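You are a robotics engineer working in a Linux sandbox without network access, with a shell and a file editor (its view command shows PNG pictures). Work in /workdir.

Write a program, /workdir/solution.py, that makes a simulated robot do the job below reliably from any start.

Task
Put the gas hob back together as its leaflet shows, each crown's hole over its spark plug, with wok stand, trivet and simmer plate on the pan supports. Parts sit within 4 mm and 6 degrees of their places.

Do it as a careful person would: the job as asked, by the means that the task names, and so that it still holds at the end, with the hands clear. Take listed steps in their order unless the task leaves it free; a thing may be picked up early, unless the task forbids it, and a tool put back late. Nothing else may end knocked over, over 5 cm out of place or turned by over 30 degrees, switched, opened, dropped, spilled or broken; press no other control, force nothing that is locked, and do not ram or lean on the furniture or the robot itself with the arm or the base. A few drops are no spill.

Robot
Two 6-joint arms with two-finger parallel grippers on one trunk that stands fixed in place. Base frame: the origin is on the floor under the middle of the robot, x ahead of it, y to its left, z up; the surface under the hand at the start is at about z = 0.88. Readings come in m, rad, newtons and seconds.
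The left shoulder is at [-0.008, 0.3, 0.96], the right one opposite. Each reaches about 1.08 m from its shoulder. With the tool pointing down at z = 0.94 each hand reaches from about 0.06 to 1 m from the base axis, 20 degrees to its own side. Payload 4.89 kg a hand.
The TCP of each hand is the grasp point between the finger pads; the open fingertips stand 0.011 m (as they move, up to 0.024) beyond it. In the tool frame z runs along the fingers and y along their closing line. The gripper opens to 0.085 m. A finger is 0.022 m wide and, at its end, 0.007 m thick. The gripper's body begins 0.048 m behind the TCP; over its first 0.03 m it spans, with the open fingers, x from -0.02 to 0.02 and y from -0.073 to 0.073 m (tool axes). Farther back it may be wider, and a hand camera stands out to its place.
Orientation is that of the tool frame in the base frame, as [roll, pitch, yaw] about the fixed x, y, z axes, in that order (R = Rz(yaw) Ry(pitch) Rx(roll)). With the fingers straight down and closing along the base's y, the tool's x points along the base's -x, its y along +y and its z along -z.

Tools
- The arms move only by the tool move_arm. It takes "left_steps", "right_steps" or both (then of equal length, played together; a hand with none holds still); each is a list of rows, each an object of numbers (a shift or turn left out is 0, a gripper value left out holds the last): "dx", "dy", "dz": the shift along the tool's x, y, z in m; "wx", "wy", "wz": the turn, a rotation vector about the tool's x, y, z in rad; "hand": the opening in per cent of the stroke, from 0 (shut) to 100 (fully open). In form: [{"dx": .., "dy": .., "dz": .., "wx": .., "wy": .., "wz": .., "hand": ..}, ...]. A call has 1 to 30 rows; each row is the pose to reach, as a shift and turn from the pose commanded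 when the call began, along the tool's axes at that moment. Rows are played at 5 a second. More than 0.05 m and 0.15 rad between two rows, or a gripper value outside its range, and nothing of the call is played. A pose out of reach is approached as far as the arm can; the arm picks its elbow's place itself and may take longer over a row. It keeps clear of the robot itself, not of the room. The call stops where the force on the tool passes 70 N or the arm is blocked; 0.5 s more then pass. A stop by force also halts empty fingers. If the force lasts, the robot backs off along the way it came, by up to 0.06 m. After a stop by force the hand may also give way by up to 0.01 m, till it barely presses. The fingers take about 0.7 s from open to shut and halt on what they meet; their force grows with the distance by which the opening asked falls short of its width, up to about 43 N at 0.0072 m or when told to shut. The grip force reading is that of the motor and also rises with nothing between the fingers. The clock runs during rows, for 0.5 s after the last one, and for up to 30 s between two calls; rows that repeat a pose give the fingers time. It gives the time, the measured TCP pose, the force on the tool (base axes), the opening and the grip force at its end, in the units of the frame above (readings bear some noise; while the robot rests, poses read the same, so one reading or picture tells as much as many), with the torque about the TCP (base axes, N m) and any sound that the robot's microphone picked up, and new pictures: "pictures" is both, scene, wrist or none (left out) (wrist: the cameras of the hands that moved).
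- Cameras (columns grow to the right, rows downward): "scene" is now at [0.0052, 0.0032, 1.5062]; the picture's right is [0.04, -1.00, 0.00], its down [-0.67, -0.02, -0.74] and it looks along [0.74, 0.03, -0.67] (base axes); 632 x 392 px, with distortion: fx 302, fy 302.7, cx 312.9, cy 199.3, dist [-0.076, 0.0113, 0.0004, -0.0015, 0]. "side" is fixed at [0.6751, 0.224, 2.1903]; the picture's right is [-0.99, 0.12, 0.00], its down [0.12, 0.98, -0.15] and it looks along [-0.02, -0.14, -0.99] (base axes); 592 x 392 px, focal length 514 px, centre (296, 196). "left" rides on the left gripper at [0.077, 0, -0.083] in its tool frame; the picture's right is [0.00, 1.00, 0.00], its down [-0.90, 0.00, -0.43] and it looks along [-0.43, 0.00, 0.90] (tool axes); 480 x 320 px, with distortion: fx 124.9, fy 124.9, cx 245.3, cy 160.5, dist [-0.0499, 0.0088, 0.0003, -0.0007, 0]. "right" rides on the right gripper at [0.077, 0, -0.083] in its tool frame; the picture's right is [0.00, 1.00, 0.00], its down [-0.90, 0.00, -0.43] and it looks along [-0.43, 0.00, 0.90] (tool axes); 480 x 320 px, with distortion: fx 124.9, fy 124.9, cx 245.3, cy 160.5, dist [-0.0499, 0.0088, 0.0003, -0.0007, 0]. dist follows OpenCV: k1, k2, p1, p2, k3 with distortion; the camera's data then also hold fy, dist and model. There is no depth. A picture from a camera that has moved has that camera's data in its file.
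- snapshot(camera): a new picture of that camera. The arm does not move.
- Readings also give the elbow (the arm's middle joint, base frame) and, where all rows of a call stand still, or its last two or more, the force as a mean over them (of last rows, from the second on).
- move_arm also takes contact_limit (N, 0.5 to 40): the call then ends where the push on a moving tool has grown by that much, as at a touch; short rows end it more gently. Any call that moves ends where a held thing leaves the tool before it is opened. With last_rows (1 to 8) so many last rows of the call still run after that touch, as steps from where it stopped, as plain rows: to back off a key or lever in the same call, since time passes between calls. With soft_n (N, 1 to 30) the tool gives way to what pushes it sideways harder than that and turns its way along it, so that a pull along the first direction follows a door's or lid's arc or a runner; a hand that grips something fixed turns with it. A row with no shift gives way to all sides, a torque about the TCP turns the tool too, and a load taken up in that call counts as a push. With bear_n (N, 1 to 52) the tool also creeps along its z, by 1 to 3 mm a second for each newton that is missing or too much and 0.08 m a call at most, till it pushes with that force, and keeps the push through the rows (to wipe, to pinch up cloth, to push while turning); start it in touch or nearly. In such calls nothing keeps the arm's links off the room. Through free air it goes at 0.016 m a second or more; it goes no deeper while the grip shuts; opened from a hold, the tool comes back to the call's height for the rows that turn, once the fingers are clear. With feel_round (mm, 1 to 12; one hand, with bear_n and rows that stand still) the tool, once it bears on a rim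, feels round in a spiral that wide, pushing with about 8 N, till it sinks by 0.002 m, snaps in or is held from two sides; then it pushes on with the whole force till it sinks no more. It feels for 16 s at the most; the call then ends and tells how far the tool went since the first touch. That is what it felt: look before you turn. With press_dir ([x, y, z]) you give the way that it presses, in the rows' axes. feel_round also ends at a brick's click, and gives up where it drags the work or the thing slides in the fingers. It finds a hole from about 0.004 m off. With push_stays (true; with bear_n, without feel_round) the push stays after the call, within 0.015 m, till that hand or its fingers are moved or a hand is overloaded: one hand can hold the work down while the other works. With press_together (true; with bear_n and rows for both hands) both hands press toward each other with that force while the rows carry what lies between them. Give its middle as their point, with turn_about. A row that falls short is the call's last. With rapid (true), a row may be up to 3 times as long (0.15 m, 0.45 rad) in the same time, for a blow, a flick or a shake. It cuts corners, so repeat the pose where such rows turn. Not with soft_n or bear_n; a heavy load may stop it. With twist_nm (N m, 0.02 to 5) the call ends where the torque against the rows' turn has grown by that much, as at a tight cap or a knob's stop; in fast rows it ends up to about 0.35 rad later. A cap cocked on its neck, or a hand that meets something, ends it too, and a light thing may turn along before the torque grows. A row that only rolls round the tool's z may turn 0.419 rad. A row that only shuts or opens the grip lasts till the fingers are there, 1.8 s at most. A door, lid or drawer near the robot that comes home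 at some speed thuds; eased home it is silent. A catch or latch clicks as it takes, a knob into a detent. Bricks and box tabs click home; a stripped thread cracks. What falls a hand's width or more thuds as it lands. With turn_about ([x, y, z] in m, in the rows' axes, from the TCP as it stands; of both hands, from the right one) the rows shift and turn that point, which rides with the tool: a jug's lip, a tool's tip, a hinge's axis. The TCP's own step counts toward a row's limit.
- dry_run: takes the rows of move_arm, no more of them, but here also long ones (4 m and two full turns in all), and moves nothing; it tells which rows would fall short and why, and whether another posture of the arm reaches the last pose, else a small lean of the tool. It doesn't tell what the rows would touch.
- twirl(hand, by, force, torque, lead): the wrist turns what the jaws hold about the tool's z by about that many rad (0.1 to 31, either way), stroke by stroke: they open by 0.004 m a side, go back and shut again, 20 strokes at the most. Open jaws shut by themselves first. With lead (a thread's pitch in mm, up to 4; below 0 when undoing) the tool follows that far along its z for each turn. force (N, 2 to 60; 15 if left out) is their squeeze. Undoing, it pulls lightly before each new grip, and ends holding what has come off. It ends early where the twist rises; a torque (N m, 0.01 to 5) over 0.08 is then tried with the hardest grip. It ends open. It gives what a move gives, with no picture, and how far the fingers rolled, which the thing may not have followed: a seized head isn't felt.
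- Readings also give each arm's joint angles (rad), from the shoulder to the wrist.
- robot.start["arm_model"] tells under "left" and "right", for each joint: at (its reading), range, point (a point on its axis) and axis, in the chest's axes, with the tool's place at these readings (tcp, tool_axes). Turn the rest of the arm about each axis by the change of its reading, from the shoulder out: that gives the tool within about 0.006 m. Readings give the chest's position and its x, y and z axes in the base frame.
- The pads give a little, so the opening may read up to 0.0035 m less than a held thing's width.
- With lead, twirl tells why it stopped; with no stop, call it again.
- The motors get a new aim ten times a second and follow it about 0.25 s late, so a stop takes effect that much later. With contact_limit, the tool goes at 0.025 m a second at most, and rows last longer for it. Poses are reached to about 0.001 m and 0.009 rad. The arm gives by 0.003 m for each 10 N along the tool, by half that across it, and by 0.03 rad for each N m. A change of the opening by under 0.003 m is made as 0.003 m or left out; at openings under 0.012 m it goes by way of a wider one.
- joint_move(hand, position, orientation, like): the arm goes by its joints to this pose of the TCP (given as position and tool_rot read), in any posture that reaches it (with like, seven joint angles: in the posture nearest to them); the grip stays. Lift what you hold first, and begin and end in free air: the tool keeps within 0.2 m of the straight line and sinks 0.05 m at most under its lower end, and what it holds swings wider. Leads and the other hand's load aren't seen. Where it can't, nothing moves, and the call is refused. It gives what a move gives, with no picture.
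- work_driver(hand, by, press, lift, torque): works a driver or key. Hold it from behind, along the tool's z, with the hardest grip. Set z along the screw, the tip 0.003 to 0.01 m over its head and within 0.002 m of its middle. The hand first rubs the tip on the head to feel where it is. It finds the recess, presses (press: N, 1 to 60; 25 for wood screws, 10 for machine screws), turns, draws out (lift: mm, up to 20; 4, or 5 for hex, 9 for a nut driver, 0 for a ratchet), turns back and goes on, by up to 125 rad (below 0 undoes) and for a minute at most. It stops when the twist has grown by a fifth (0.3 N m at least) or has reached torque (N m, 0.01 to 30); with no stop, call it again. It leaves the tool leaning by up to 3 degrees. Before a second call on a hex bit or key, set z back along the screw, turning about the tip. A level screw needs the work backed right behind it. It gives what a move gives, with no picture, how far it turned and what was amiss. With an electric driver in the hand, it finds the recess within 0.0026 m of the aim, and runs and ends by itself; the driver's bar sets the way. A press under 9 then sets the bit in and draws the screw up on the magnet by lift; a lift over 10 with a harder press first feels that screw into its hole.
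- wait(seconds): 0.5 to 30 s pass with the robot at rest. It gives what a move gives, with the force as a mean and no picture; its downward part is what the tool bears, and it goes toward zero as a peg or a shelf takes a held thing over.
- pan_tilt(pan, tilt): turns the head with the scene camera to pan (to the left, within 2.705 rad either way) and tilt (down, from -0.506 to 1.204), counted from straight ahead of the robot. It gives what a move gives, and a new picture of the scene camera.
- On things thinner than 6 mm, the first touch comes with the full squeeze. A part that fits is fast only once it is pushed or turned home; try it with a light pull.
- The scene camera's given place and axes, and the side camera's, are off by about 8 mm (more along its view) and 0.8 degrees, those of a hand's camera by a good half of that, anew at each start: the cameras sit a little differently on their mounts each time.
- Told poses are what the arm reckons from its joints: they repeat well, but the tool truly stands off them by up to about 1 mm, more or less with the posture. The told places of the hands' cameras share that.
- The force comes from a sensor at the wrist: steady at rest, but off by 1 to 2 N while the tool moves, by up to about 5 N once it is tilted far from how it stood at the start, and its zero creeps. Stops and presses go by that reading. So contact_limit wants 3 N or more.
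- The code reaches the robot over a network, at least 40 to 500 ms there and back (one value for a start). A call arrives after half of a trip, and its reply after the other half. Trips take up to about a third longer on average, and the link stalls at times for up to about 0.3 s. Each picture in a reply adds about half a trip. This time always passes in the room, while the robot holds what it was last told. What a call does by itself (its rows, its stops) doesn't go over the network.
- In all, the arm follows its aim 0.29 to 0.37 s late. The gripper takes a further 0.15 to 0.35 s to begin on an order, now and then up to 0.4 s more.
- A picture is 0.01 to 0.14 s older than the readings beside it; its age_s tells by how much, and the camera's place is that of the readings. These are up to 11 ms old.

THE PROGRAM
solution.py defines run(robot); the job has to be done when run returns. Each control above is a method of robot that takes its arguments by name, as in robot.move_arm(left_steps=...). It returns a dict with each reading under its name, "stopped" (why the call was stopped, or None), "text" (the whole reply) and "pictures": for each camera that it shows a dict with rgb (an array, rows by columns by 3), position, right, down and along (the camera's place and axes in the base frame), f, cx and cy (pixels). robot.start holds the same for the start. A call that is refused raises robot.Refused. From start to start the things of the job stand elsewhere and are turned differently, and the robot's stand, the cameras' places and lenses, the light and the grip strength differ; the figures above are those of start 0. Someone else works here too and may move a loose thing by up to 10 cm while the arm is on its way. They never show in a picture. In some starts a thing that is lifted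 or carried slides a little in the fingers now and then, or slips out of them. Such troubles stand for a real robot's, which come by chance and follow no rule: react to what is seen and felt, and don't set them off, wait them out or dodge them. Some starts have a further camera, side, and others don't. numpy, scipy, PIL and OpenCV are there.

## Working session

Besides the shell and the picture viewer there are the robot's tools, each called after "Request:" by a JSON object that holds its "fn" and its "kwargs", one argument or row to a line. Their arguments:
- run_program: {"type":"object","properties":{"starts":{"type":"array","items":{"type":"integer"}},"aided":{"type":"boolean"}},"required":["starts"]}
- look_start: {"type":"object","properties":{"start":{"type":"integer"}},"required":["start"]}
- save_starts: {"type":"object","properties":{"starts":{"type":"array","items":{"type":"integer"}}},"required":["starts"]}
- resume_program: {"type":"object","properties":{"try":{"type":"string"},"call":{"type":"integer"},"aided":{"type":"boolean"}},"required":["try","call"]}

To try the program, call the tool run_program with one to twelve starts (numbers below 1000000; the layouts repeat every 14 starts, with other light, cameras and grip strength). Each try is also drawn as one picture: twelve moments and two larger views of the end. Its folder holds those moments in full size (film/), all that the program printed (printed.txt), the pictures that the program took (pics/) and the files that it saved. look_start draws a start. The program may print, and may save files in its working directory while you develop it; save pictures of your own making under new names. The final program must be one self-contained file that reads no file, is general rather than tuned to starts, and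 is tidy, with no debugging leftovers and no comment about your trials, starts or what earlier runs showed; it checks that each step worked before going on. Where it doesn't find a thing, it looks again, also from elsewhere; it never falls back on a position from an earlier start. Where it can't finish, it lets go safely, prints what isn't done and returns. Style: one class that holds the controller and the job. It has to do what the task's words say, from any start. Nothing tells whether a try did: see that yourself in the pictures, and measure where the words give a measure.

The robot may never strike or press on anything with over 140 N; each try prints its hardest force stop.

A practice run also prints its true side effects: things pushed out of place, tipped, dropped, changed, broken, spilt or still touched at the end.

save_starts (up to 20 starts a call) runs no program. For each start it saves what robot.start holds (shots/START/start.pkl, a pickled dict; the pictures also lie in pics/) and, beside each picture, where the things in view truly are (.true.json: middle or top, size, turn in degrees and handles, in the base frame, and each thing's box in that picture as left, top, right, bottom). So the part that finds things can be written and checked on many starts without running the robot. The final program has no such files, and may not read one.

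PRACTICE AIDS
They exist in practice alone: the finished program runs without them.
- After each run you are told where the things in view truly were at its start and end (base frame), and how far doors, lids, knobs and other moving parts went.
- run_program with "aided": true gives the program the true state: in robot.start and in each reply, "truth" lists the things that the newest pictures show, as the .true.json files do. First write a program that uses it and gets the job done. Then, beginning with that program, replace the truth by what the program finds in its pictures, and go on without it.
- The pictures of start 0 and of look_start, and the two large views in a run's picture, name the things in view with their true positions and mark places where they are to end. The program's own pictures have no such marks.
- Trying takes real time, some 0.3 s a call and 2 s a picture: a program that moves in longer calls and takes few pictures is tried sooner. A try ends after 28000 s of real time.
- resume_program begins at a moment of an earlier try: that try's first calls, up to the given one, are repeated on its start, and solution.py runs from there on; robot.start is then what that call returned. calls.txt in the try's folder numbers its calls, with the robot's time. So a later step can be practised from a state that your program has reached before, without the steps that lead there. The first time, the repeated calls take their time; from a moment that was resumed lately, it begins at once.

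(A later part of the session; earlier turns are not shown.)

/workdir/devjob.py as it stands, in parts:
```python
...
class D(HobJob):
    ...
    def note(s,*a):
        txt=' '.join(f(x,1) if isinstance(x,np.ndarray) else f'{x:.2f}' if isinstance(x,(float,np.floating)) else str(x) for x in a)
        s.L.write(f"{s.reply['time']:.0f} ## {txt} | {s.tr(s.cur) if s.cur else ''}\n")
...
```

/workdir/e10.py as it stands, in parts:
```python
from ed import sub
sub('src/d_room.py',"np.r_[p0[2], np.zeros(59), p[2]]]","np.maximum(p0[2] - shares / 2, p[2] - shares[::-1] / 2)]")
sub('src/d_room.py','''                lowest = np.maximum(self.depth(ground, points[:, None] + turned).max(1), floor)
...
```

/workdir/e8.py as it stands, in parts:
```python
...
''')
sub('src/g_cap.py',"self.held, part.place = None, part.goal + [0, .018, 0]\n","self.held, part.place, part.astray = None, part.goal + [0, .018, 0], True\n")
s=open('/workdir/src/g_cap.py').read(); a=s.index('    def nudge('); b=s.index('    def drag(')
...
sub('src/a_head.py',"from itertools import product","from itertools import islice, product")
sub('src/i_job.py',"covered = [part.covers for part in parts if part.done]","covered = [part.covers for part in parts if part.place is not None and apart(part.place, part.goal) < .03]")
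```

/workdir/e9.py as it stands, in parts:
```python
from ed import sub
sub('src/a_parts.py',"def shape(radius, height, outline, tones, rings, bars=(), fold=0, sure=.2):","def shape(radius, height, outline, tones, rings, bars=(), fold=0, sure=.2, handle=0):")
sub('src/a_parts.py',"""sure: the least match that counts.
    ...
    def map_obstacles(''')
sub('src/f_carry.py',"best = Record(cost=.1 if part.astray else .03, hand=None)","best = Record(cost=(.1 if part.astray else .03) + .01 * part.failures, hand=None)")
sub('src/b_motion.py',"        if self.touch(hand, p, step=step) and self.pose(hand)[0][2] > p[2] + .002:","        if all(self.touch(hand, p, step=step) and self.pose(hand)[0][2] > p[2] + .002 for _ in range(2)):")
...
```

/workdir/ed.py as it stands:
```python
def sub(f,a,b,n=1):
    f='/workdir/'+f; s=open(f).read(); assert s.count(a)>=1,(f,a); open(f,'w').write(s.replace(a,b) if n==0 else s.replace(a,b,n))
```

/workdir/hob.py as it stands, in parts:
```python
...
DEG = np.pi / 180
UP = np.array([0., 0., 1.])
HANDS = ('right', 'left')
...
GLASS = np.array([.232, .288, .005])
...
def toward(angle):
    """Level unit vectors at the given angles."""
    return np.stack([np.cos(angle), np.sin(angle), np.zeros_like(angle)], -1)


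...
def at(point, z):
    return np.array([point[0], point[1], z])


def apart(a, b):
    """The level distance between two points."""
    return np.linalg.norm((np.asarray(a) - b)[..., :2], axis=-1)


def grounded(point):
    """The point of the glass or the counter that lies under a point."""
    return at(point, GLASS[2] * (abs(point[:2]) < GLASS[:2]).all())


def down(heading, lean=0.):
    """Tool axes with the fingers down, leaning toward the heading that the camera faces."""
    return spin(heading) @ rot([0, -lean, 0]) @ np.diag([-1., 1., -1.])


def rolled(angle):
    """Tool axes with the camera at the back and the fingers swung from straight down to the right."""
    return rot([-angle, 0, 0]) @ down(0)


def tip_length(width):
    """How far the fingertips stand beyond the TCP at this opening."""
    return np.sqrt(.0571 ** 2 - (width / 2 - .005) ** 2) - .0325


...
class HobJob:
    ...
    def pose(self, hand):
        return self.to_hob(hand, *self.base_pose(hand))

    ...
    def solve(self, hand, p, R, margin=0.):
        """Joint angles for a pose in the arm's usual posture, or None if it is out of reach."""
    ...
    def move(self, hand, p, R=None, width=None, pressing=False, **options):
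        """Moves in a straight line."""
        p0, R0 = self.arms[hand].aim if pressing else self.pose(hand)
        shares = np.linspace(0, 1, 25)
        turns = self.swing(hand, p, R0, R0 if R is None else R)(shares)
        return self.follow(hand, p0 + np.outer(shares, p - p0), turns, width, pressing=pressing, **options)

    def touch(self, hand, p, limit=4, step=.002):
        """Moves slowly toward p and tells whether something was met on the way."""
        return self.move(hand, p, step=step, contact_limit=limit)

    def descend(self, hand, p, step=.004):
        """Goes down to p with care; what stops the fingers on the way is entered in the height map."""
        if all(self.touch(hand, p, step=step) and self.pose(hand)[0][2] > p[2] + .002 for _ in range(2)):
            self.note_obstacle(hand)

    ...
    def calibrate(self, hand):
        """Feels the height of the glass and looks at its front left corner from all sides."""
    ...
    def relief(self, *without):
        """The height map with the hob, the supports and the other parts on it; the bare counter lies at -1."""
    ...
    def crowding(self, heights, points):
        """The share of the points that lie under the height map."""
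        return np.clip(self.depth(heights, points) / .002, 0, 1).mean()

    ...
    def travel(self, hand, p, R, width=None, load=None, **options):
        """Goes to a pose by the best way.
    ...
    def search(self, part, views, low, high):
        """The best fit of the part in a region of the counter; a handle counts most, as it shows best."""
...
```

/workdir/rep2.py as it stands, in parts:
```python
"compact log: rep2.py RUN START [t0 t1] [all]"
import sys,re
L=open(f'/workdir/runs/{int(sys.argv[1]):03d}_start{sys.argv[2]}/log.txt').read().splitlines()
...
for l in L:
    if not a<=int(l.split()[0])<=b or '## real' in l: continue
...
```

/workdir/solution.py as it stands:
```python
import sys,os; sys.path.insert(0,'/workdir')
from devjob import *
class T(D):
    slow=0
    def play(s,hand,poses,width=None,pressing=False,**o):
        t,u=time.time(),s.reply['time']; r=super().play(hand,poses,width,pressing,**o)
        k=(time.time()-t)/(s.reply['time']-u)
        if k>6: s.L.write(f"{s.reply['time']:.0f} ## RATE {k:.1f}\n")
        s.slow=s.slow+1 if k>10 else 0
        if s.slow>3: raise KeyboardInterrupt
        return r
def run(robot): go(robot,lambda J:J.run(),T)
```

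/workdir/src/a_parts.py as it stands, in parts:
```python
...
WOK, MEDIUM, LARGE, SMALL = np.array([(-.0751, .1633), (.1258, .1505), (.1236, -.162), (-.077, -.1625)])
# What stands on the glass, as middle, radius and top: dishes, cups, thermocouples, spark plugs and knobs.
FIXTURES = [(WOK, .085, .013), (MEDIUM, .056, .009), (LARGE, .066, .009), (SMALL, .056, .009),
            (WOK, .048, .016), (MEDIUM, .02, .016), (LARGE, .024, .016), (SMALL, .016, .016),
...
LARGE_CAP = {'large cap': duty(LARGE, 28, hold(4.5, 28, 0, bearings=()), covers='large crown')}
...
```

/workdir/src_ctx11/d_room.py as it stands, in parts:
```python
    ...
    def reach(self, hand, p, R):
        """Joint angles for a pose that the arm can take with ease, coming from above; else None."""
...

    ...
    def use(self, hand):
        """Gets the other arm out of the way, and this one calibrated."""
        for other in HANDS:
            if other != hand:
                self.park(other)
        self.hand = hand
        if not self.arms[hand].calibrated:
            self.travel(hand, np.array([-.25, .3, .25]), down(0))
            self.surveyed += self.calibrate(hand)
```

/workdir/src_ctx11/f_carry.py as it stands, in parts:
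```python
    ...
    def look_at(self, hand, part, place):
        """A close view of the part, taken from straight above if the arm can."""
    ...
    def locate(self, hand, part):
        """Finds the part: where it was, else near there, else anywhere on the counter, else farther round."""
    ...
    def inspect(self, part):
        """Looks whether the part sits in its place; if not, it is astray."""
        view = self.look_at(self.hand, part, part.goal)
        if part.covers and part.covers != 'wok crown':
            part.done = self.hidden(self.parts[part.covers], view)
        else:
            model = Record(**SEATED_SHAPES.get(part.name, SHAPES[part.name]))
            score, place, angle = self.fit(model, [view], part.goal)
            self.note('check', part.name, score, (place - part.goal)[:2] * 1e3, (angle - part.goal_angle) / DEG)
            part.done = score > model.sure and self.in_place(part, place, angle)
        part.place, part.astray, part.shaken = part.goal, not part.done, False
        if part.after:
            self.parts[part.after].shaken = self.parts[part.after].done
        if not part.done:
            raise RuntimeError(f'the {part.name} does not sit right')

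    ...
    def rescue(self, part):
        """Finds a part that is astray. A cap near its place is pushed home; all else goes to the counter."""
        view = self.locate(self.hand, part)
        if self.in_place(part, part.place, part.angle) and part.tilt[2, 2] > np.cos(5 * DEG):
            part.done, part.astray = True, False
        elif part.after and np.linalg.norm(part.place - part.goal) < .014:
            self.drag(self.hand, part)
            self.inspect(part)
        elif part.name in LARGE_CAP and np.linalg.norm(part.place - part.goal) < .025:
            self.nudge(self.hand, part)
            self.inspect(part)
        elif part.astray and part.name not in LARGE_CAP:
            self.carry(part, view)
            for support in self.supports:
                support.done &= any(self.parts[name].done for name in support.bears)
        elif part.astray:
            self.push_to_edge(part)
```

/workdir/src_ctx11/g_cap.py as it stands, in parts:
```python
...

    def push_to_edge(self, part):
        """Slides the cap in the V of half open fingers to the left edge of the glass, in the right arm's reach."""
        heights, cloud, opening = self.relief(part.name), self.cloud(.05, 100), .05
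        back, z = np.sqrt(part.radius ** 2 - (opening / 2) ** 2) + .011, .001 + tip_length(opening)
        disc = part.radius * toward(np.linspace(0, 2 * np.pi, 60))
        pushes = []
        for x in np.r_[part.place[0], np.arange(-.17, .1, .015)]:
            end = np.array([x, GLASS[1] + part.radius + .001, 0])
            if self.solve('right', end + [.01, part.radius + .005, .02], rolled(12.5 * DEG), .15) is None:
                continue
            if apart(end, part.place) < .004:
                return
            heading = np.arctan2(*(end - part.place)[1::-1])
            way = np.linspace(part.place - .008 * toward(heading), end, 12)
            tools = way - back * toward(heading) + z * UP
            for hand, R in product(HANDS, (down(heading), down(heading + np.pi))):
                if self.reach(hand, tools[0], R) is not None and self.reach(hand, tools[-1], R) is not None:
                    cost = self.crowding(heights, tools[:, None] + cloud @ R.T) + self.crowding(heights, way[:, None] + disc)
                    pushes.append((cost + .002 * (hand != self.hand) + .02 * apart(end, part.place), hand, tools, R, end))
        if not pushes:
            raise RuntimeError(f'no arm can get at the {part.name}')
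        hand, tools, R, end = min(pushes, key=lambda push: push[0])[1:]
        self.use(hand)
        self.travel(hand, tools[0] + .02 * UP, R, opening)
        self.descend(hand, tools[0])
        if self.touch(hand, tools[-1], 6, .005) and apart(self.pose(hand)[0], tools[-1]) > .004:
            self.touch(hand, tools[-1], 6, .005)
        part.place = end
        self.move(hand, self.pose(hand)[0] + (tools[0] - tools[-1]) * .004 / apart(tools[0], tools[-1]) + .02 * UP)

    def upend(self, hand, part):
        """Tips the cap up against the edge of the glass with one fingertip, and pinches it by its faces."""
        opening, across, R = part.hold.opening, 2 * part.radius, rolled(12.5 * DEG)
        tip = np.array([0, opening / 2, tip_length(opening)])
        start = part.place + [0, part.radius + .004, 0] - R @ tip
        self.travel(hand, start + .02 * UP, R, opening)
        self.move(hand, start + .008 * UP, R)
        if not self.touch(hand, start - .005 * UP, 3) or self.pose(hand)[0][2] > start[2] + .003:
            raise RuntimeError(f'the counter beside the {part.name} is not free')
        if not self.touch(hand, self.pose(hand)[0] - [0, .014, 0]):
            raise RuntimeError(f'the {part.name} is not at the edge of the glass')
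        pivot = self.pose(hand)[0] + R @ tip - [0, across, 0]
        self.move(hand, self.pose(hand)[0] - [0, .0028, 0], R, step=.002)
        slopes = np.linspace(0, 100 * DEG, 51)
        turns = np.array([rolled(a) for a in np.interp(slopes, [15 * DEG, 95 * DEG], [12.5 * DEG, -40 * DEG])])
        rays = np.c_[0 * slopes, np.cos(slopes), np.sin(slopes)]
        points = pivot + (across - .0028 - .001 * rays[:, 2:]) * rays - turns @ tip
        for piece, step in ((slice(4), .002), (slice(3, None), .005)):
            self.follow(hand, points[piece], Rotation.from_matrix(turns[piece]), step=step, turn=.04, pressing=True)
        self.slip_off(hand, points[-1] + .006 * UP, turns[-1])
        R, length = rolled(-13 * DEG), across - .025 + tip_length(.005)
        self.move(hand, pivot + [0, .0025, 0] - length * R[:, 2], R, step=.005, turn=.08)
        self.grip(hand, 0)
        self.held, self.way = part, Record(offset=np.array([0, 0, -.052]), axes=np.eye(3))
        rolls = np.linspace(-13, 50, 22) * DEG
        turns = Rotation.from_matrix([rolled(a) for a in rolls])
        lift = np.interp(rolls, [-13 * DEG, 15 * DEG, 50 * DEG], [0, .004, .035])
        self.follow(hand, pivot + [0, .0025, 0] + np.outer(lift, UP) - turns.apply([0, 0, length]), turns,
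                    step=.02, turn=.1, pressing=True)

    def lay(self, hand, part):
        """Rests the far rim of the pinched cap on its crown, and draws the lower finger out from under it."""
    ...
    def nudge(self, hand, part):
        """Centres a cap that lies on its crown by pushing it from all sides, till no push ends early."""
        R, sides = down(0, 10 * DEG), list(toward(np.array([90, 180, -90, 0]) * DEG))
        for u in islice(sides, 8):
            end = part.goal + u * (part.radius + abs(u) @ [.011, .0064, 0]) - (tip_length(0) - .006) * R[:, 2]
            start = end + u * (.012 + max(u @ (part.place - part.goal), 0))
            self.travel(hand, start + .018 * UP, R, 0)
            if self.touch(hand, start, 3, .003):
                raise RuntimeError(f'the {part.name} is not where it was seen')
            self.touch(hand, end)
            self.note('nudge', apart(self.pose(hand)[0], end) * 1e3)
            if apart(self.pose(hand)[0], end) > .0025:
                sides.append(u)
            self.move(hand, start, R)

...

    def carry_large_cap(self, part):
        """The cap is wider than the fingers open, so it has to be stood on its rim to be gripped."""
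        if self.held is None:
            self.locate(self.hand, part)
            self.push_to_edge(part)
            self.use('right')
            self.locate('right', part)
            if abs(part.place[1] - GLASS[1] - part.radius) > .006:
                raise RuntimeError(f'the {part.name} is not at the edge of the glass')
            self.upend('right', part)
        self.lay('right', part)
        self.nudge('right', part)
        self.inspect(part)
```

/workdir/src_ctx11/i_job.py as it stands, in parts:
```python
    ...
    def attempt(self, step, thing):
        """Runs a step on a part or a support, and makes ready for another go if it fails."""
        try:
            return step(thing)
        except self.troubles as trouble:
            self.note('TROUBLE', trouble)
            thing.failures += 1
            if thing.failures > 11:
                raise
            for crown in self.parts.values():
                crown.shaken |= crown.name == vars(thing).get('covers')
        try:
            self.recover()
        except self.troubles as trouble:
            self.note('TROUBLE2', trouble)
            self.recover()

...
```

```bash
cd /workdir && grep -h "TROUBLE" runs/04[3-9]_start*/log.txt runs/05*_start*/log.txt | sed -E 's/^[0-9]+ ## TROUBLE2? //; s/ \|.*//; s/;.*//' | cut -c1-70 | sort | uniq -c | sort -rn | head -50; ls -d runs/04[3-9]_start* runs/05*_start* | wc -l; grep -l "## nudge" runs/04[3-9]_start*/log.txt runs/05*_start*/log.txt | wc -l;  grep -H "large cap is not in the" runs/04[3-9]_start*/log.txt runs/05*_start*/log.txt
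```

```text
     61 no way leads the right arm there
     33 the large crown is not in the fingers
     24 no way leads the left arm there
     23 the simmer plate is not in the fingers
     16 something is in the way of the fingers
     15 no arm can get at the simmer plate
     12 the left camera cannot get near the small crown
     11 the wok cap does not sit right
      9 the wok crown is not in the fingers
      7 the simmer plate does not sit right
      7 the large cap is not at the edge of the glass
      7 the fingers do not find the left pan support
      7 stopped in row 3 (right hand): the held thing left the tool
      7 stopped in row 3 (left hand): the held thing left the tool
      6 the small cap is not in the fingers
      6 the large crown does not sit right
      5 the wok cap is not in the fingers
      5 the trivet is not in the fingers
      4 the wok ring is not in the fingers
      3 the wok stand is not in the fingers
      3 the right arm fell short
      3 the left pan support does not stay in its place
      3 the large cap is not in the fingers
      3 stopped in row 9 (left hand): the held thing left the tool
      2 the wok ring has been moved
      2 the trivet does not sit right
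      2 the medium cap is not in the fingers
      2 the large cap does not sit right
      1 the wok stand is not to be found
      1 the wok stand does not sit right
      1 the wok stand does not go down
      1 the wok ring does not go down
      1 the small cap has been moved
      1 the medium crown is not in the fingers
      1 the left arm fell short
      1 stopped in row 2 (right hand): the held thing left the tool
      1 a pose is out of reach of the right arm
84
49
runs/048_start140/log.txt:916 ## TROUBLE the large cap is not in the fingers | (3.5 346.0 2.0) y-81 t0
runs/049_start155/log.txt:795 ## TROUBLE the large cap is not in the fingers | (8.5 338.0 2.0) y-91 t0
runs/050_start180/log.txt:530 ## TROUBLE the large cap is not in the fingers | (7.6 338.8 2.0) y-90 t0
```

```bash
cd /workdir && python rep2.py 48 140 900 917 all | cut -c1-150 | tail -5; python rep2.py 49 155 780 796 all | cut -c1-150 | tail -5; python rep2.py 50 180 515 531 all | cut -c1-150 | tail -5; python rep2.py 51 182 590 640 all | cut -c1-150
```

```text
910 r upend (8.0 266.6 97.5) dz0.6 w28.5 F(0 0 -0) (3.5 346.0 2.0) y-81 t0 
912 r upend/grip (8.0 266.6 97.4) dz0.5 w0.0 F(-0 0 -0) (3.5 346.0 2.0) y-81 t0 
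916 r upend (6.4 358.8 99.4) dz0.2 w0.0 F(-2 -1 1) (3.5 346.0 2.0) y-81 t0  SHORT
916 TROUBLE the large cap is not in the fingers | (3.5 346.0 2.0) y-81 t0
917 r recover (6.3 358.5 99.5) dz0.1 w8.0 F(-2 -1 1) (3.5 346.0 2.0) y-81 t0 
791 r upend (7.2 267.5 96.9) dz0.1 w27.5 F(-0 -1 0) (8.5 338.0 2.0) y-91 t0 
792 r upend/grip (7.2 267.5 96.8) dz0.0 w0.0 F(-0 -1 0) (8.5 338.0 2.0) y-91 t0 
795 r upend (6.9 344.9 102.7) dz3.6 w0.0 F(2 2 2) (8.5 338.0 2.0) y-91 t0  SHORT
795 TROUBLE the large cap is not in the fingers | (8.5 338.0 2.0) y-91 t0
796 r recover (6.7 344.5 102.8) dz0.1 w8.0 F(2 2 2) (8.5 338.0 2.0) y-91 t0 
523 r upend/slip_off (6.5 244.3 109.6) dz-0.0 w28.4 F(1 -0 -1) (7.6 338.8 2.0) y-90 t0 
525 r upend (6.0 266.8 97.1) dz0.5 w28.4 F(1 -0 -0) (7.6 338.8 2.0) y-90 t0 
527 r upend/grip (6.0 266.8 97.1) dz0.5 w0.0 F(1 -0 -1) (7.6 338.8 2.0) y-90 t0 
530 r upend (6.3 365.3 99.1) dz0.2 w0.0 F(0 -0 0) (7.6 338.8 2.0) y-90 t0 
530 TROUBLE the large cap is not in the fingers | (7.6 338.8 2.0) y-90 t0
590 r upend (8.5 323.9 101.5) dz2.5 w28.8 F(-1 5 6) (7.5 318.0 42.0) y-90 t56 
594 r upend (8.5 243.6 104.8) dz0.9 w28.1 F(-3 1 3) (7.5 281.0 49.0) y92 t102 
596 r upend/slip_off (7.5 243.5 108.4) dz-1.5 w28.1 F(-3 1 -0) (7.5 271.0 44.0) y90 t119 
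598 r upend (7.4 267.1 98.0) dz1.1 w28.1 F(-1 -0 -1) (7.5 276.0 46.0) y90 t113 
600 r upend/grip (7.5 267.1 98.2) dz1.3 w4.3 F(-1 -0 -0) (7.5 282.0 48.0) y90 t106 
603 r upend (6.6 361.0 100.9) dz1.7 w4.3 F(2 1 -3) (6.5 325.0 64.0) y-89 t45 
608 r lay/travel (47.9 117.8 75.2) dz0.3 w4.3 F(3 2 -3) (51.5 77.0 43.0) y-85 t38 
612 r lay/travel (122.1 -106.7 97.9) dz-0.4 w4.3 F(2 2 -3) (123.5 -152.0 75.0) y-90 t27 
614 r lay (123.7 -105.9 89.1) dz0.8 w4.3 F(2 2 -2) (125.5 -152.0 66.0) y-90 t27 
616 r lay/touch (124.1 -105.9 75.2) dz13.9 w4.3 F(2 2 -2) (125.5 -152.0 53.0) y-90 t26 TOUCH
618 r lay/grip (124.0 -105.9 74.5) dz-0.7 w20.0 F(2 2 -2) (125.5 -151.0 49.0) y-90 t21 
620 r lay/slip_off (123.7 -96.8 63.2) dz-0.2 w20.0 F(2 2 -3) (125.5 -148.0 42.0) y-90 t13 
622 r lay/slip_off (123.4 -88.5 55.6) dz0.2 w20.0 F(2 2 -2) (125.5 -147.0 37.0) y-90 t6 
624 r lay/slip_off (123.1 -79.8 49.3) dz-0.1 w20.0 F(2 2 -1) (125.5 -146.0 31.0) y-89 t2 
625 r lay/slip_off (124.3 -66.6 47.6) dz0.2 w20.0 F(1 2 -2) (125.5 -146.0 31.0) y-89 t2 
627 r lay/rise (124.1 -66.2 120.4) dz0.4 w20.0 F(2 2 -1) (125.5 -146.0 31.0) y-89 t2 
630 r nudge/travel (120.3 -76.0 84.8) dz0.2 w0.0 F(0 0 -0) (125.5 -146.0 31.0) y-89 t2 
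631 r nudge/travel (120.5 -76.0 63.5) dz-0.6 w0.0 F(1 0 0) (125.5 -146.0 31.0) y-89 t2 
634 r nudge/touch (120.7 -76.1 46.4) dz0.3 w0.0 F(0 0 -0) (125.5 -146.0 31.0) y-89 t2 
638 r nudge/touch (119.6 -105.8 46.1) dz-0.0 w0.0 F(1 2 0) (124.5 -166.0 30.0) y-91 t0 
638 nudge 0.86 | (124.5 -166.0 30.0) y-91 t0
639 r nudge (121.2 -76.9 45.4) dz-0.7 w0.0 F(1 0 -0) (124.5 -166.0 30.0) y-91 t0 
640 r nudge/travel/rise (120.9 -76.6 83.4) dz0.4 w0.0 F(1 1 -1) (124.5 -166.0 30.0) y-91 t0 
```

```bash
cd /workdir && python - <<'E'
from ed import sub
sub('src/g_cap.py',"end = part.goal + u * (part.radius + abs(u) @ [.011, .0064, 0]) - (tip_length(0) - .006) * R[:, 2]",
 "end = part.goal + u * (part.radius + .0116) - (tip_length(0) - .006) * R[:, 2]")
sub('src/d_room.py','''            self.surveyed += self.calibrate(hand)
''','''            self.surveyed += self.calibrate(hand)

    def hand_for(self, place):
        """The hand at work; it is changed if only the other one gets over the place."""
        able = [hand for hand, heading in product(HANDS, (0, 90, 180, -90))
                if self.reach(hand, at(place, .1), down(heading * DEG)) is not None]
        if able and self.hand not in able:
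            self.use(able[0])
        return self.hand
''')
sub('src/f_carry.py',"view = self.look_at(self.hand, part, part.goal)","view = self.look_at(self.hand_for(part.goal), part, part.goal)")
sub('src/f_carry.py',"view = self.locate(self.hand, part)\n        if self.in_place","view = self.locate(self.hand_for(part.place), part)\n        if self.in_place")
sub('src/g_cap.py',"            self.locate(self.hand, part)\n","            self.locate(self.hand_for(part.place), part)\n")
sub('src/i_job.py',"""                crown.shaken |= crown.name == vars(thing).get('covers')
""","""                near = apart(self.pose(self.hand)[0], crown.goal) < .15
                crown.shaken |= near and crown.name == vars(thing).get('covers')
""")
E
python final.py && python - <<'E'
import ast,re,collections
s=open('/workdir/solution.py').read()
t=ast.parse(s)
names=collections.Counter(re.findall(r'[A-Za-z_]\w*',s))
for n in ast.walk(t):
    if isinstance(n,(ast.FunctionDef,)) and names[n.name]<2: print('unused def',n.name)
    if isinstance(n,ast.FunctionDef):
        st={x.id for x in ast.walk(n) if isinstance(x,ast.Name) and isinstance(x.ctx,ast.Store)}|{a.arg for a in n.args.args}
        ld={x.id for x in ast.walk(n) if isinstance(x,ast.Name) and isinstance(x.ctx,ast.Load)}
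        if st-ld-{'_','self'}: print(n.name,st-ld-{'_','self'})
for n in t.body:
    if isinstance(n,(ast.Import,ast.ImportFrom)):
        for a in n.names:
            if names[a.asname or a.name]<2: print('unused import',a.name)
    if isinstance(n,ast.Assign):
        for x in ast.walk(n.targets[0]):
            if isinstance(x,ast.Name) and names[x.id]<2: print('unused const',x.id)
for i,l in enumerate(s.splitlines(),1):
    if len(l)>120: print(i,len(l))
E
```

```text
1653 lines; longest 130 ; over 120: 15
unused def __init__
187 121
433 121
616 121
662 121
721 124
746 122
941 124
958 122
975 122
1151 121
1313 125
1314 122
1428 123
1430 130
1614 121
```

Request:
{"fn": "run_program", "kwargs": {
  "starts": [1010,1006,1012]
}}

```text
start 1010: the program ran to its end; ended at 1289 s after 457 calls; force stops 0; side effects: none; picture: runs/052_start1010/film.png
truly, at the start (base frame, m): medium burner crown middle [0.91, 0.338, 0.889], turned -175.0 degrees; medium burner cap middle [0.827, 0.098, 0.882], turned -94.0 degrees; wok burner crown middle [0.65, 0.443, 0.891], turned -89.0 degrees; wok centre cap middle [0.54, 0.42, 0.882], turned 8.0 degrees; wok burner ring middle [0.615, 0.122, 0.883], turned -90.0 degrees; large burner crown middle [0.795, 0.243, 0.889], turned -153.0 degrees; large burner cap middle [0.738, 0.137, 0.882], turned -90.0 degrees; small burner crown middle [0.546, 0.322, 0.89], turned -12.0 degrees; small burner cap middle [0.938, 0.244, 0.882], turned -148.0 degrees; left pan support middle [1.031, -0.13, 1.077], turned -89.0 degrees; right pan support middle [1.031, -0.411, 1.078], turned -90.0 degrees; wok stand middle [0.346, 0.406, 0.901], turned -80.0 degrees; brass trivet middle [0.47, 0.172, 0.888],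 turned -106.0 degrees; simmer plate middle [0.347, 0.233, 0.89], turned 135.0 degrees; medium burner knob middle [0.533, -0.24, 0.896], turned to 0.0 degrees (shut 0.0, open 270.0); wok burner knob middle [0.533, -0.3, 0.896], turned to 0.0 degrees (shut 0.0, open 270.0)
truly, at the end (base frame, m): medium burner crown middle [0.856, -0.089, 0.9], turned -28.0 degrees; medium burner cap middle [0.857, -0.089, 0.91], turned -93.0 degrees; wok burner crown middle [0.656, -0.077, 0.904], turned -88.0 degrees; wok centre cap middle [0.655, -0.077, 0.915], turned 8.0 degrees; wok burner ring middle [0.655, -0.076, 0.916], turned -89.0 degrees; large burner crown middle [0.853, -0.403, 0.9], turned -20.0 degrees; large burner cap middle [0.854, -0.402, 0.91], turned -97.0 degrees; small burner crown middle [0.654, -0.402, 0.897], turned -16.0 degrees; small burner cap middle [0.654, -0.403, 0.908], turned -147.0 degrees; left pan support middle [0.756, -0.118, 0.909], turned -91.0 degrees; right pan support middle [0.755, -0.402, 0.907], turned -90.0 degrees; wok stand middle [0.657, -0.071, 0.947], turned -91.0 degrees; brass trivet middle [0.654, -0.402, 0.933], turned -91.0 degrees; simmer plate middle [0.846, -0.393, 0.934], turned -89.0 degrees; large burner knob middle [0.533, -0.42, 0.896], turned to 0.0 degrees (shut 0.0, open 270.0); hob leaflet middle [0.498, 0.667, 1.014], turned -14.0 degrees
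truly, parts that move: medium burner knob turns from 0 (shut) to 270 (open) degrees: 0 at the start, 0 to 0 on the way, 0 at the end; wok burner knob turns from 0 (shut) to 270 (open) degrees: 0 at the start, 0 to 0 on the way, 0 at the end; large burner knob turns from 0 (shut) to 270 (open) degrees: 0 at the start, 0 to 0 on the way, 0 at the end; small burner knob turns from 0 (shut) to 270 (open) degrees: 0 at the start, 0 to 0 on the way, 0 at the end; top pan unit pan drawer slides from 0 (shut) to 475 (open) mm: 0 at the start, 0 to 0 on the way, 0 at the end; gas cock turns from 90 (shut) to 0 (open) degrees: 90 at the start, 90 to 90 on the way, 90 at the end; kettle switch turns from 0 (shut) to 14 (open) degrees: 0 at the start, 0 to 0 on the way, 0 at the end
The hob is back together.

start 1006: the program ran to its end; ended at 1102 s after 419 calls; force stops 0; side effects: none; picture: runs/052_start1006/film.png
truly, at the start (base frame, m): medium burner crown middle [0.921, -0.469, 0.889], turned -113.0 degrees; medium burner cap middle [0.705, -0.51, 0.882], turned -135.0 degrees; wok burner crown middle [0.827, -0.195, 0.891], turned -135.0 degrees; wok centre cap middle [0.744, -0.087, 0.882], turned 145.0 degrees; wok burner ring middle [0.592, -0.348, 0.883], turned -135.0 degrees; large burner crown middle [0.805, -0.39, 0.889], turned 162.0 degrees; large burner cap middle [0.689, -0.425, 0.882], turned -135.0 degrees; small burner crown middle [0.671, -0.176, 0.89], turned -30.0 degrees; small burner cap middle [0.769, -0.488, 0.882], turned -135.0 degrees; left pan support middle [0.709, -0.821, 1.077], turned -134.0 degrees; right pan support middle [0.51, -1.019, 1.078], turned -135.0 degrees; wok stand middle [0.638, 0.007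, 0.901], turned -132.0 degrees; brass trivet middle [0.528, -0.208, 0.888], turned -129.0 degrees; simmer plate middle [0.511, -0.095, 0.89], turned 87.0 degrees; hood fan switch middle [0.38, -0.558, 1.609], slid to 0.0 (shut 0.0, open 0.028); hood light switch middle [0.31, -0.629, 1.609], slid to 0.0 (shut 0.0, open 0.028)
truly, at the end (base frame, m): medium burner crown middle [0.613, -0.669, 0.9], turned -72.0 degrees; medium burner cap middle [0.613, -0.669, 0.91], turned -135.0 degrees; wok burner crown middle [0.481, -0.518, 0.904], turned -133.0 degrees; wok centre cap middle [0.48, -0.518, 0.915], turned 145.0 degrees; wok burner ring middle [0.481, -0.518, 0.916], turned -135.0 degrees; large burner crown middle [0.39, -0.889, 0.9], turned -65.0 degrees; large burner cap middle [0.391, -0.889, 0.91], turned -134.0 degrees; small burner crown middle [0.249, -0.747, 0.897], turned -61.0 degrees; small burner cap middle [0.248, -0.748, 0.908], turned -135.0 degrees; left pan support middle [0.521, -0.618, 0.909], turned -135.0 degrees; right pan support middle [0.321, -0.819, 0.907], turned -135.0 degrees; wok stand middle [0.485, -0.515, 0.947], turned -135.0 degrees; brass trivet middle [0.249, -0.748, 0.933], turned -137.0 degrees; simmer plate middle [0.39, -0.877, 0.934], turned -134.0 degrees; medium burner knob middle [0.278, -0.547, 0.896], turned to 0.0 degrees (shut 0.0, open 270.0); wok burner knob middle [0.236, -0.589, 0.896], turned to 0.0 degrees (shut 0.0, open 270.0)
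truly, parts that move: hood fan switch slides from 0 (shut) to 28 (open) mm: 0 at the start, 0 to 0 on the way, 0 at the end; hood light switch slides from 0 (shut) to 28 (open) mm: 0 at the start, 0 to 0 on the way, 0 at the end; medium burner knob turns from 0 (shut) to 270 (open) degrees: 0 at the start, 0 to 0 on the way, 0 at the end; wok burner knob turns from 0 (shut) to 270 (open) degrees: 0 at the start, 0 to 0 on the way, 0 at the end; large burner knob turns from 0 (shut) to 270 (open) degrees: 0 at the start, 0 to 0 on the way, 0 at the end; small burner knob turns from 0 (shut) to 270 (open) degrees: 0 at the start, 0 to 0 on the way, 0 at the end; top pan unit pan drawer slides from 0 (shut) to 475 (open) mm: 0 at the start, 0 to 0 on the way, 0 at the end; gas cock turns from 90 (shut) to 0 (open) degrees: 90 at the start, 90 to 90 on the way, 90 at the end
The hob is back together.

start 1012: the program ran to its end; ended at 1376 s after 473 calls; force stops 0; side effects: none; picture: runs/052_start1012/film.png
truly, at the start (base frame, m): medium burner crown middle [0.887, 0.215, 0.889], turned 175.0 degrees; medium burner cap middle [0.809, 0.038, 0.882], turned -90.0 degrees; wok burner crown middle [0.673, 0.347, 0.891], turned -90.0 degrees; wok centre cap middle [0.557, 0.308, 0.882], turned 149.0 degrees; wok burner ring middle [0.605, 0.082, 0.883], turned -93.0 degrees; large burner crown middle [0.795, 0.193, 0.889], turned -153.0 degrees; large burner cap middle [0.738, 0.087, 0.882], turned -90.0 degrees; small burner crown middle [0.544, 0.223, 0.89], turned 8.0 degrees; small burner cap middle [0.839, 0.098, 0.882], turned -90.0 degrees; left pan support middle [1.031, -0.18, 1.077], turned -89.0 degrees; right pan support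 middle [1.031, -0.461, 1.078], turned -90.0 degrees; wok stand middle [0.407, 0.341, 0.901], turned -84.0 degrees; brass trivet middle [0.453, 0.117, 0.888], turned -77.0 degrees; simmer plate middle [0.359, 0.192, 0.89], turned 132.0 degrees; hood fan switch middle [0.614, -0.226, 1.609], slid to 0.0 (shut 0.0, open 0.028); hood light switch middle [0.614, -0.326, 1.609], slid to 0.0 (shut 0.0, open 0.028)
truly, at the end (base frame, m): medium burner crown middle [0.857, -0.139, 0.9], turned -27.0 degrees; medium burner cap middle [0.857, -0.139, 0.91], turned -90.0 degrees; wok burner crown middle [0.656, -0.127, 0.904], turned -88.0 degrees; wok centre cap middle [0.655, -0.126, 0.915], turned 150.0 degrees; wok burner ring middle [0.655, -0.126, 0.916], turned -93.0 degrees; large burner crown middle [0.854, -0.453, 0.9], turned -18.0 degrees; large burner cap middle [0.855, -0.451, 0.91], turned -80.0 degrees; small burner crown middle [0.655, -0.453, 0.897], turned -16.0 degrees; small burner cap middle [0.656, -0.452, 0.908], turned -90.0 degrees; left pan support middle [0.756, -0.168, 0.909], turned -90.0 degrees; right pan support middle [0.756, -0.452, 0.907], turned -90.0 degrees; wok stand middle [0.657, -0.121, 0.947], turned -91.0 degrees; brass trivet middle [0.656, -0.452, 0.933], turned -91.0 degrees; simmer plate middle [0.847, -0.442, 0.934], turned -89.0 degrees; large burner knob middle [0.533, -0.47, 0.896], turned to 0.0 degrees (shut 0.0, open 270.0); small burner knob middle [0.533, -0.41, 0.896], turned to 0.0 degrees (shut 0.0, open 270.0)
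truly, parts that move: hood fan switch slides from 0 (shut) to 28 (open) mm: 0 at the start, 0 to 0 on the way, 0 at the end; hood light switch slides from 0 (shut) to 28 (open) mm: 0 at the start, 0 to 0 on the way, 0 at the end; large burner knob turns from 0 (shut) to 270 (open) degrees: 0 at the start, 0 to 0 on the way, 0 at the end; small burner knob turns from 0 (shut) to 270 (open) degrees: 0 at the start, 0 to 0 on the way, 0 at the end; medium burner knob turns from 0 (shut) to 270 (open) degrees: 0 at the start, 0 to 0 on the way, 0 at the end; wok burner knob turns from 0 (shut) to 270 (open) degrees: 0 at the start, 0 to 0 on the way, 0 at the end; top pan unit pan drawer slides from 0 (shut) to 475 (open) mm: 0 at the start, 0 to 0 on the way, 0 at the end; gas cock turns from 90 (shut) to 0 (open) degrees: 90 at the start, 90 to 90 on the way, 90 at the end
The hob is back together.
```

```bash
cd /workdir && cp solution.py fallback_052.py; cat dropjob.py; python - <<'E'
import glob,re,numpy as np
for f in sorted(glob.glob('/workdir/runs/04[6-9]_start*/log.txt')+glob.glob('/workdir/runs/05*_start*/log.txt')):
    L=open(f).read().splitlines(); 
    for i,l in enumerate(L):
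        m=re.search(r'TROUBLE the (.*) is not in the fingers \| \((.*?)\) y\S+ t(\d+)',l)
        if m and m[1] not in('large crown','large cap','simmer plate'):
            j=max(k for k in range(i) if '## take' in L[k]); s=re.search(r'seen \((.*?)\)',L[j])[1]
            a,b=np.array(s.split(),float),np.array(m[2].split(),float)
            print(f"{m[1]}: moved {np.linalg.norm((a-b)[:2]):.0f} at {b.round().astype(int)} t{m[3]}",end=' | ')
E
```

```text
"test harness: lets parts go on purpose during the carry, to practise the recovery"
from devjob import *
class Proxy:
    def __init__(s,r): s.r=r; s.cut=None; s.start=r.start; s.Refused=r.Refused
    def __getattr__(s,k): return getattr(s.r,k)
    def move_arm(s,**kw):
        if s.cut:
            k,w=s.cut; s.cut=None; key=[x for x in kw if x.endswith('_steps')][0]; rows=kw[key][:k+3]
            for r in rows[k:]: r['hand']=min(100,100*w/STROKE)
            kw={key:rows+rows[-1:]*2}
        return s.r.move_arm(**kw)
class X(D):
    def __init__(s,robot):
        super().__init__(Proxy(robot)); s.num=int(os.getcwd().split('start')[-1]); s.rng=np.random.default_rng(s.num); s.todrop=[]; s.drop=None; s.cheat=True
    def put(s,part,way,goal,turn):
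        if goal is part.goal and part.name in s.todrop:
            s.todrop.remove(part.name); s.drop=s.rng.uniform(.04,.22 if part.name not in ACCESSORIES else .3)
        return super().put(part,way,goal,turn)
    def play(s,hand,poses,width=None,pressing=False,**o):
        if s.drop and s.held:
            P,w=s.held,s.way; d=[apart(p-R@w.axes.T@w.offset,P.goal) for p,R in poses]
            if min(d)<s.drop:
                k=int(np.argmax(np.array(d)<s.drop)); s.drop=None; s.robot.cut=(k,P.hold.release if P.hold.wedge else P.hold.width+.012)
                o.pop('pictures',0); r=super().play(hand,poses[:k+3],width,pressing,**o); s.fell=True; raise RuntimeError('TEST drop')
        return super().play(hand,poses,width,pressing,**o)
    def holds(s,hand,part):
        if getattr(s,'fell',0): s.fell=False; return False
        return super().holds(hand,part)
    def search_astray(s,part,views,middle):
        r=super().search_astray(part,views,middle); t=views[0].truth.get(tn(part.name))
        if t and s.cheat:
            c=truthH(s,t,views[0].hand)[0]; e=r[1]+r[2]@[0,0,part.height/2]-c
            if np.linalg.norm(e)>(.009 if 'simmer' not in part.name else .02) and 'simmer' not in part.name:
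                m=Record(**DIM_SHAPES.get(part.name,SHAPES[part.name])); a=np.radians(t['tilt'])*part.radius
                sc,q=max((s.fit_astray(m,views,np.r_[c-[0,0,part.height/2],a*np.cos(b),a*np.sin(b),0]) for b in np.arange(6)*1.047),key=lambda x:x[0])
                s.note('WRONG',r[0],e*1e3); r=1,q[:3],rot(q[3:]*[1,1,0]/part.radius),q[5]
        return r
    def until(s,names):
        for step,thing in iter(s.next_step,None):
            if all(x.done for x in (*s.parts.values(),*s.supports) if x.name in names) and not any(p.shaken and step==s.inspect for p in s.parts.values()): break
            s.attempt(step,thing)
def body(J):
    sc=(J.num//14)%3; quick(J,'right' if J.num%14 in (9,12) or sc==2 else 'left')
    if sc==0: J.todrop=list(CROWNS); J.until(CROWNS)
    if sc==1: J.todrop=list(CAPS); J.until({**CAPS,**LARGE_CAP})
    if sc==2:
        for k in {**CROWNS,**CAPS,**LARGE_CAP}: J.parts[k].done=True
        J.todrop=list(ACCESSORIES); J.until(ACCESSORIES)
small cap: moved 32 at [ 86 365   2] t0 | wok stand: moved 9 at [-344  630   21] t0 | wok crown: moved 256 at [-154  405   17] t1 | wok cap: moved 199 at [-168  258    8] t0 | small cap: moved 469 at [-58 -50   8] t0 | small cap: moved 0 at [-58 -50   8] t0 | wok cap: moved 262 at [-118  196   41] t0 | wok cap: moved 68 at [-118  196   41] t0 | wok crown: moved 279 at [-82 359  17] t1 | medium cap: moved 0 at [ 80 328   2] t0 | wok cap: moved 49 at [-140  406    2] t0 | wok crown: moved 318 at [-64 318  17] t0 | wok ring: moved 2 at [-140  388    3] t0 | wok ring: moved 47 at [-138  400    3] t0 | medium crown: moved 286 at [ 14 286  19] t18 | wok stand: moved 33 at [-290  608   21] t0 | wok crown: moved 252 at [-182  418   16] t5 | wok crown: moved 256 at [-52 638  11] t0 | wok cap: moved 0 at [-212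  612    2] t0 | trivet: moved 15 at [-256  412    8] t0 | trivet: moved 47 at [-208  405    8] t0 | wok crown: moved 73 at [-128  639   14] t2 | wok ring: moved 22 at [-130  368    3] t0 | trivet: moved 25 at [-268  399    8] t0 | wok crown: moved 359 at [-164  328   17] t0 | wok crown: moved 14 at [-151  332   17] t0 | small cap: moved 105 at [ 52 300   7] t9 | wok ring: moved 2 at [-118  356    5] t2 | trivet: moved 166 at [-98 380   8] t0 | trivet: moved 34 at [-78 352   8] t0 | small cap: moved 122 at [ 86 470   2] t0 | medium cap: moved 40 at [ 84 288   8] t9 | 
```

```bash
cd /workdir && python - <<'E'
from ed import sub
s=open('src/g_cap.py').read()
a=s.index('    def push_to_edge'); b=s.index('    def upend')
new='''    def ledges(self, part):
        """Where the cap can be tipped up: against the glass's left edge or, from amid the burners, its own dish."""
        if part.place[1] < MEDIUM[1] - .03:
            return [at(LARGE + (0, LARGE_DISH + part.radius + .001), GLASS[2])]
        ends = [np.array([x, GLASS[1] + part.radius + .001, 0]) for x in (part.place[0], *np.arange(-.17, .1, .015))]
        return [end for end in ends
                if self.solve('right', end + [.01, part.radius + .005, .02], rolled(12.5 * DEG), .15) is not None]

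    def at_ledge(self, part, slack):
        flat = part.tilt[2, 2] > np.cos(4 * DEG)
        return flat and any(apart(end, part.place) < slack for end in self.ledges(part))

    def pushes(self, part):
        """Ways to slide the cap in the V of half open fingers to a ledge or to open glass, the best first."""
        heights, disc = self.relief(part.name), part.radius * toward(np.linspace(0, 2 * np.pi, 60))
        ends, openings, floors, level = [(0, end) for end in self.ledges(part)], (.05,), (0,), 0
        if part.astray:
            ends += [(.01, end) for end in OPEN_GLASS if .02 < apart(end, part.place) < .2]
            openings, floors, level = (.05, .025), (0, .005, .009, .014, .029), max(part.place[2], GLASS[2]) + .001
        pushes = []
        for (cost, end), opening, floor in product(ends, openings, floors):
            heading = np.arctan2(*(end - part.place)[1::-1])
            u, cloud = toward(heading), self.cloud(opening, 100)
            if floor > (part.place - part.radius * part.tilt @ u)[2] + .003:
                continue
            way = np.linspace(part.place - .008 * u, end, 12) * [1, 1, 0]
            back = np.sqrt(part.radius ** 2 - (opening / 2) ** 2) + .011
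            tools = way - back * u + UP * (floor + .001 + tip_length(opening))
            cost += self.crowding(heights, way[:, None] + disc + level * UP) + .02 * apart(end, part.place)
            cost += .3 * floor + .1 * (.05 - opening) + .01 * sum(np.allclose(tools[0], p, atol=.01) for p in part.tried)
            for hand, R in product(HANDS, (down(heading), down(heading + np.pi))):
                extra = self.crowding(heights, tools[:, None] + cloud @ R.T) + .002 * (hand != self.hand)
                pushes.append(Record(cost=cost + extra, hand=hand, start=tools[0], stop=tools[-1], axes=R,
                                     opening=opening, end=end, back=-.004 * u))
        return sorted(pushes, key=lambda push: push.cost)

    def slide(self, part):
        """Makes the best push of the cap that an arm can reach."""
        push = next((push for push in self.pushes(part)
                     if all(self.reach(push.hand, p, push.axes) is not None for p in (push.start, push.stop))), None)
        if push is None:
            raise RuntimeError(f'no arm can get at the {part.name}')
        self.note('push', push.hand, push.cost * 1e3, push.opening, push.start * 1e3, push.end * 1e3)
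        hand = push.hand
        self.use(hand)
        self.travel(hand, push.start + .02 * UP, push.axes, push.opening)
        part.tried.append(push.start)
        self.descend(hand, push.start)
        if self.touch(hand, push.stop, 6, .005) and apart(self.pose(hand)[0], push.stop) > .004:
            self.touch(hand, push.stop, 6, .005)
        part.place = push.end + (self.pose(hand)[0] - push.stop) * [1, 1, 0]
        self.move(hand, self.pose(hand)[0] + push.back + .02 * UP)

'''
open('src/g_cap.py','w').write(s[:a]+new+s[b:])
sub('src/g_cap.py','"""Tips the cap up against the edge of the glass with one fingertip, and pinches it by its faces."""','"""Tips the cap up against a ledge with one fingertip, and pinches it by its faces."""')
sub('src/g_cap.py',"start = part.place + [0, part.radius + .004, 0] - R @ tip","start = grounded(part.place) + [0, part.radius + .004, 0] - R @ tip")
sub('src/g_cap.py',"f'the counter beside the {part.name} is not free'","f'there is no room beside the {part.name}'")
sub('src/g_cap.py',"""            raise RuntimeError(f'the {part.name} is not at the edge of the glass')
        pivot""","""            raise RuntimeError(f'the {part.name} is not at a ledge')
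        pivot""")
s=open('src/g_cap.py').read()
a=s.index('    def carry_large_cap')
s=s[:a]+'''    def carry_large_cap(self, part, view=None):
        """The cap is wider than the fingers open, so it has to be stood on its rim to be gripped."""
        if self.held is None:
            view = view or self.locate(self.hand_for(part.place), part)
            if not self.at_ledge(part, .004):
                self.slide(part)
                view = None
            if view is None or view.hand != 'right':
                self.use('right')
                self.locate('right', part)
            if not self.at_ledge(part, .006):
                raise RuntimeError(f'the {part.name} is not at a ledge')
            self.upend('right', part)
        self.lay('right', part)
        self.nudge('right', part)
        self.inspect(part)
'''
open('src/g_cap.py','w').write(s)
sub('src/g_cap.py',"self.held, self.way = part, Record(offset=np.array([0, 0, -.052]), axes=np.eye(3))",
 "self.held, self.way = part, Record(offset=np.array([0, 0, -.052]), axes=np.eye(3))\n        part.astray, part.tried, part.sightings = False, [], []")
sub('src/f_carry.py',"""        elif part.astray:
            self.push_to_edge(part)
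""","""        elif part.name in LARGE_CAP:
            self.carry_large_cap(part, view)
""")
sub('src/f_carry.py','"""Finds a part that is astray. A cap near its place is pushed home; all else goes to the counter."""','"""Finds a part that is astray. A cap near its place is pushed home; else the part is taken up anew."""')
sub('src/a_parts.py',"# What stands on the glass, as","LARGE_DISH = .066\nOPEN_GLASS = np.array([(-.03, 0, .005), (.04, 0, .005), (.17, 0, .005)])\n# What stands on the glass, as")
sub('src/a_parts.py',"(LARGE, .066, .009)","(LARGE, LARGE_DISH, .009)")
E
python build.py; cat t13.py | head -40
```

```text
"plans on all layouts with truth places"
from mock import *
import json,time,sys
def truth(n):
    R,t=lib.toK(n); T={}
    for f in glob.glob(f'/workdir/shots/{n}/**/*.true.json',recursive=True):
        d=json.load(open(f)); d=d['things'] if isinstance(d,dict) else d
        for x in d:
            if 'centre' in x: T[x['name']]=(R.T@(np.array(x['centre'])-t)-[.7305,-.39,.88],np.radians(x.get('yaw',0))-np.arctan2(R[1,0],R[0,0]))
    return T
H0=load(34,14).D['heights']
def setup(n,cls=HobJob):
    J=cls(Bot(n)); frame(J,n); T=truth(n); J.hand='right' if n in(9,12) else 'left'; J.heights=H0.copy()
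    for a in J.arms.values(): a.calibrated=True
    for k,P in J.parts.items():
        c,y=T[tn(k)]
        if 'simmer' in k: y=y-134*DEG; c=c-.0125*toward(y)
        P.place,P.angle=at(c,0),y; J.heights[apart(J.table,c)<P.radius+.02]=0
    J.heights[(J.heights<.04)&(J.table[...,0]<-.17)]=0
    return J
if __name__=='__main__':
  for n in map(int,sys.argv[1:]):
    J=setup(n); t0=time.time(); out=[]
    for names in(CROWNS,CAPS,ACCESSORIES):
        parts=[J.parts[k] for k in names]
        for it in range(8):
            ready=[p for p in parts if not p.done and (not p.after or J.parts[p.after].done)]
            if not ready: break
            P,w=min(((p,J.plan(p)) for p in ready),key=lambda x:x[1].cost)
            if not w.hand: out.append('FAIL '+str([p.name for p in ready])); break
            J.hand=w.hand; P.done=w.goal is P.goal; P.place=w.goal; P.angle+=w.turn; P.stops+=1
            out.append(f"{P.name[0]}{P.name.split()[-1][:2]}:{w.hand[0]}{int(np.degrees(np.arccos(min(1,-w.axes[2,2])))+.5)}/{w.cost*1e3:.1f}"+('' if P.done else f'->{w.goal[0]:.2f},{w.goal[1]:.2f}'))
    print(n,int(time.time()-t0),' '.join(out))
```

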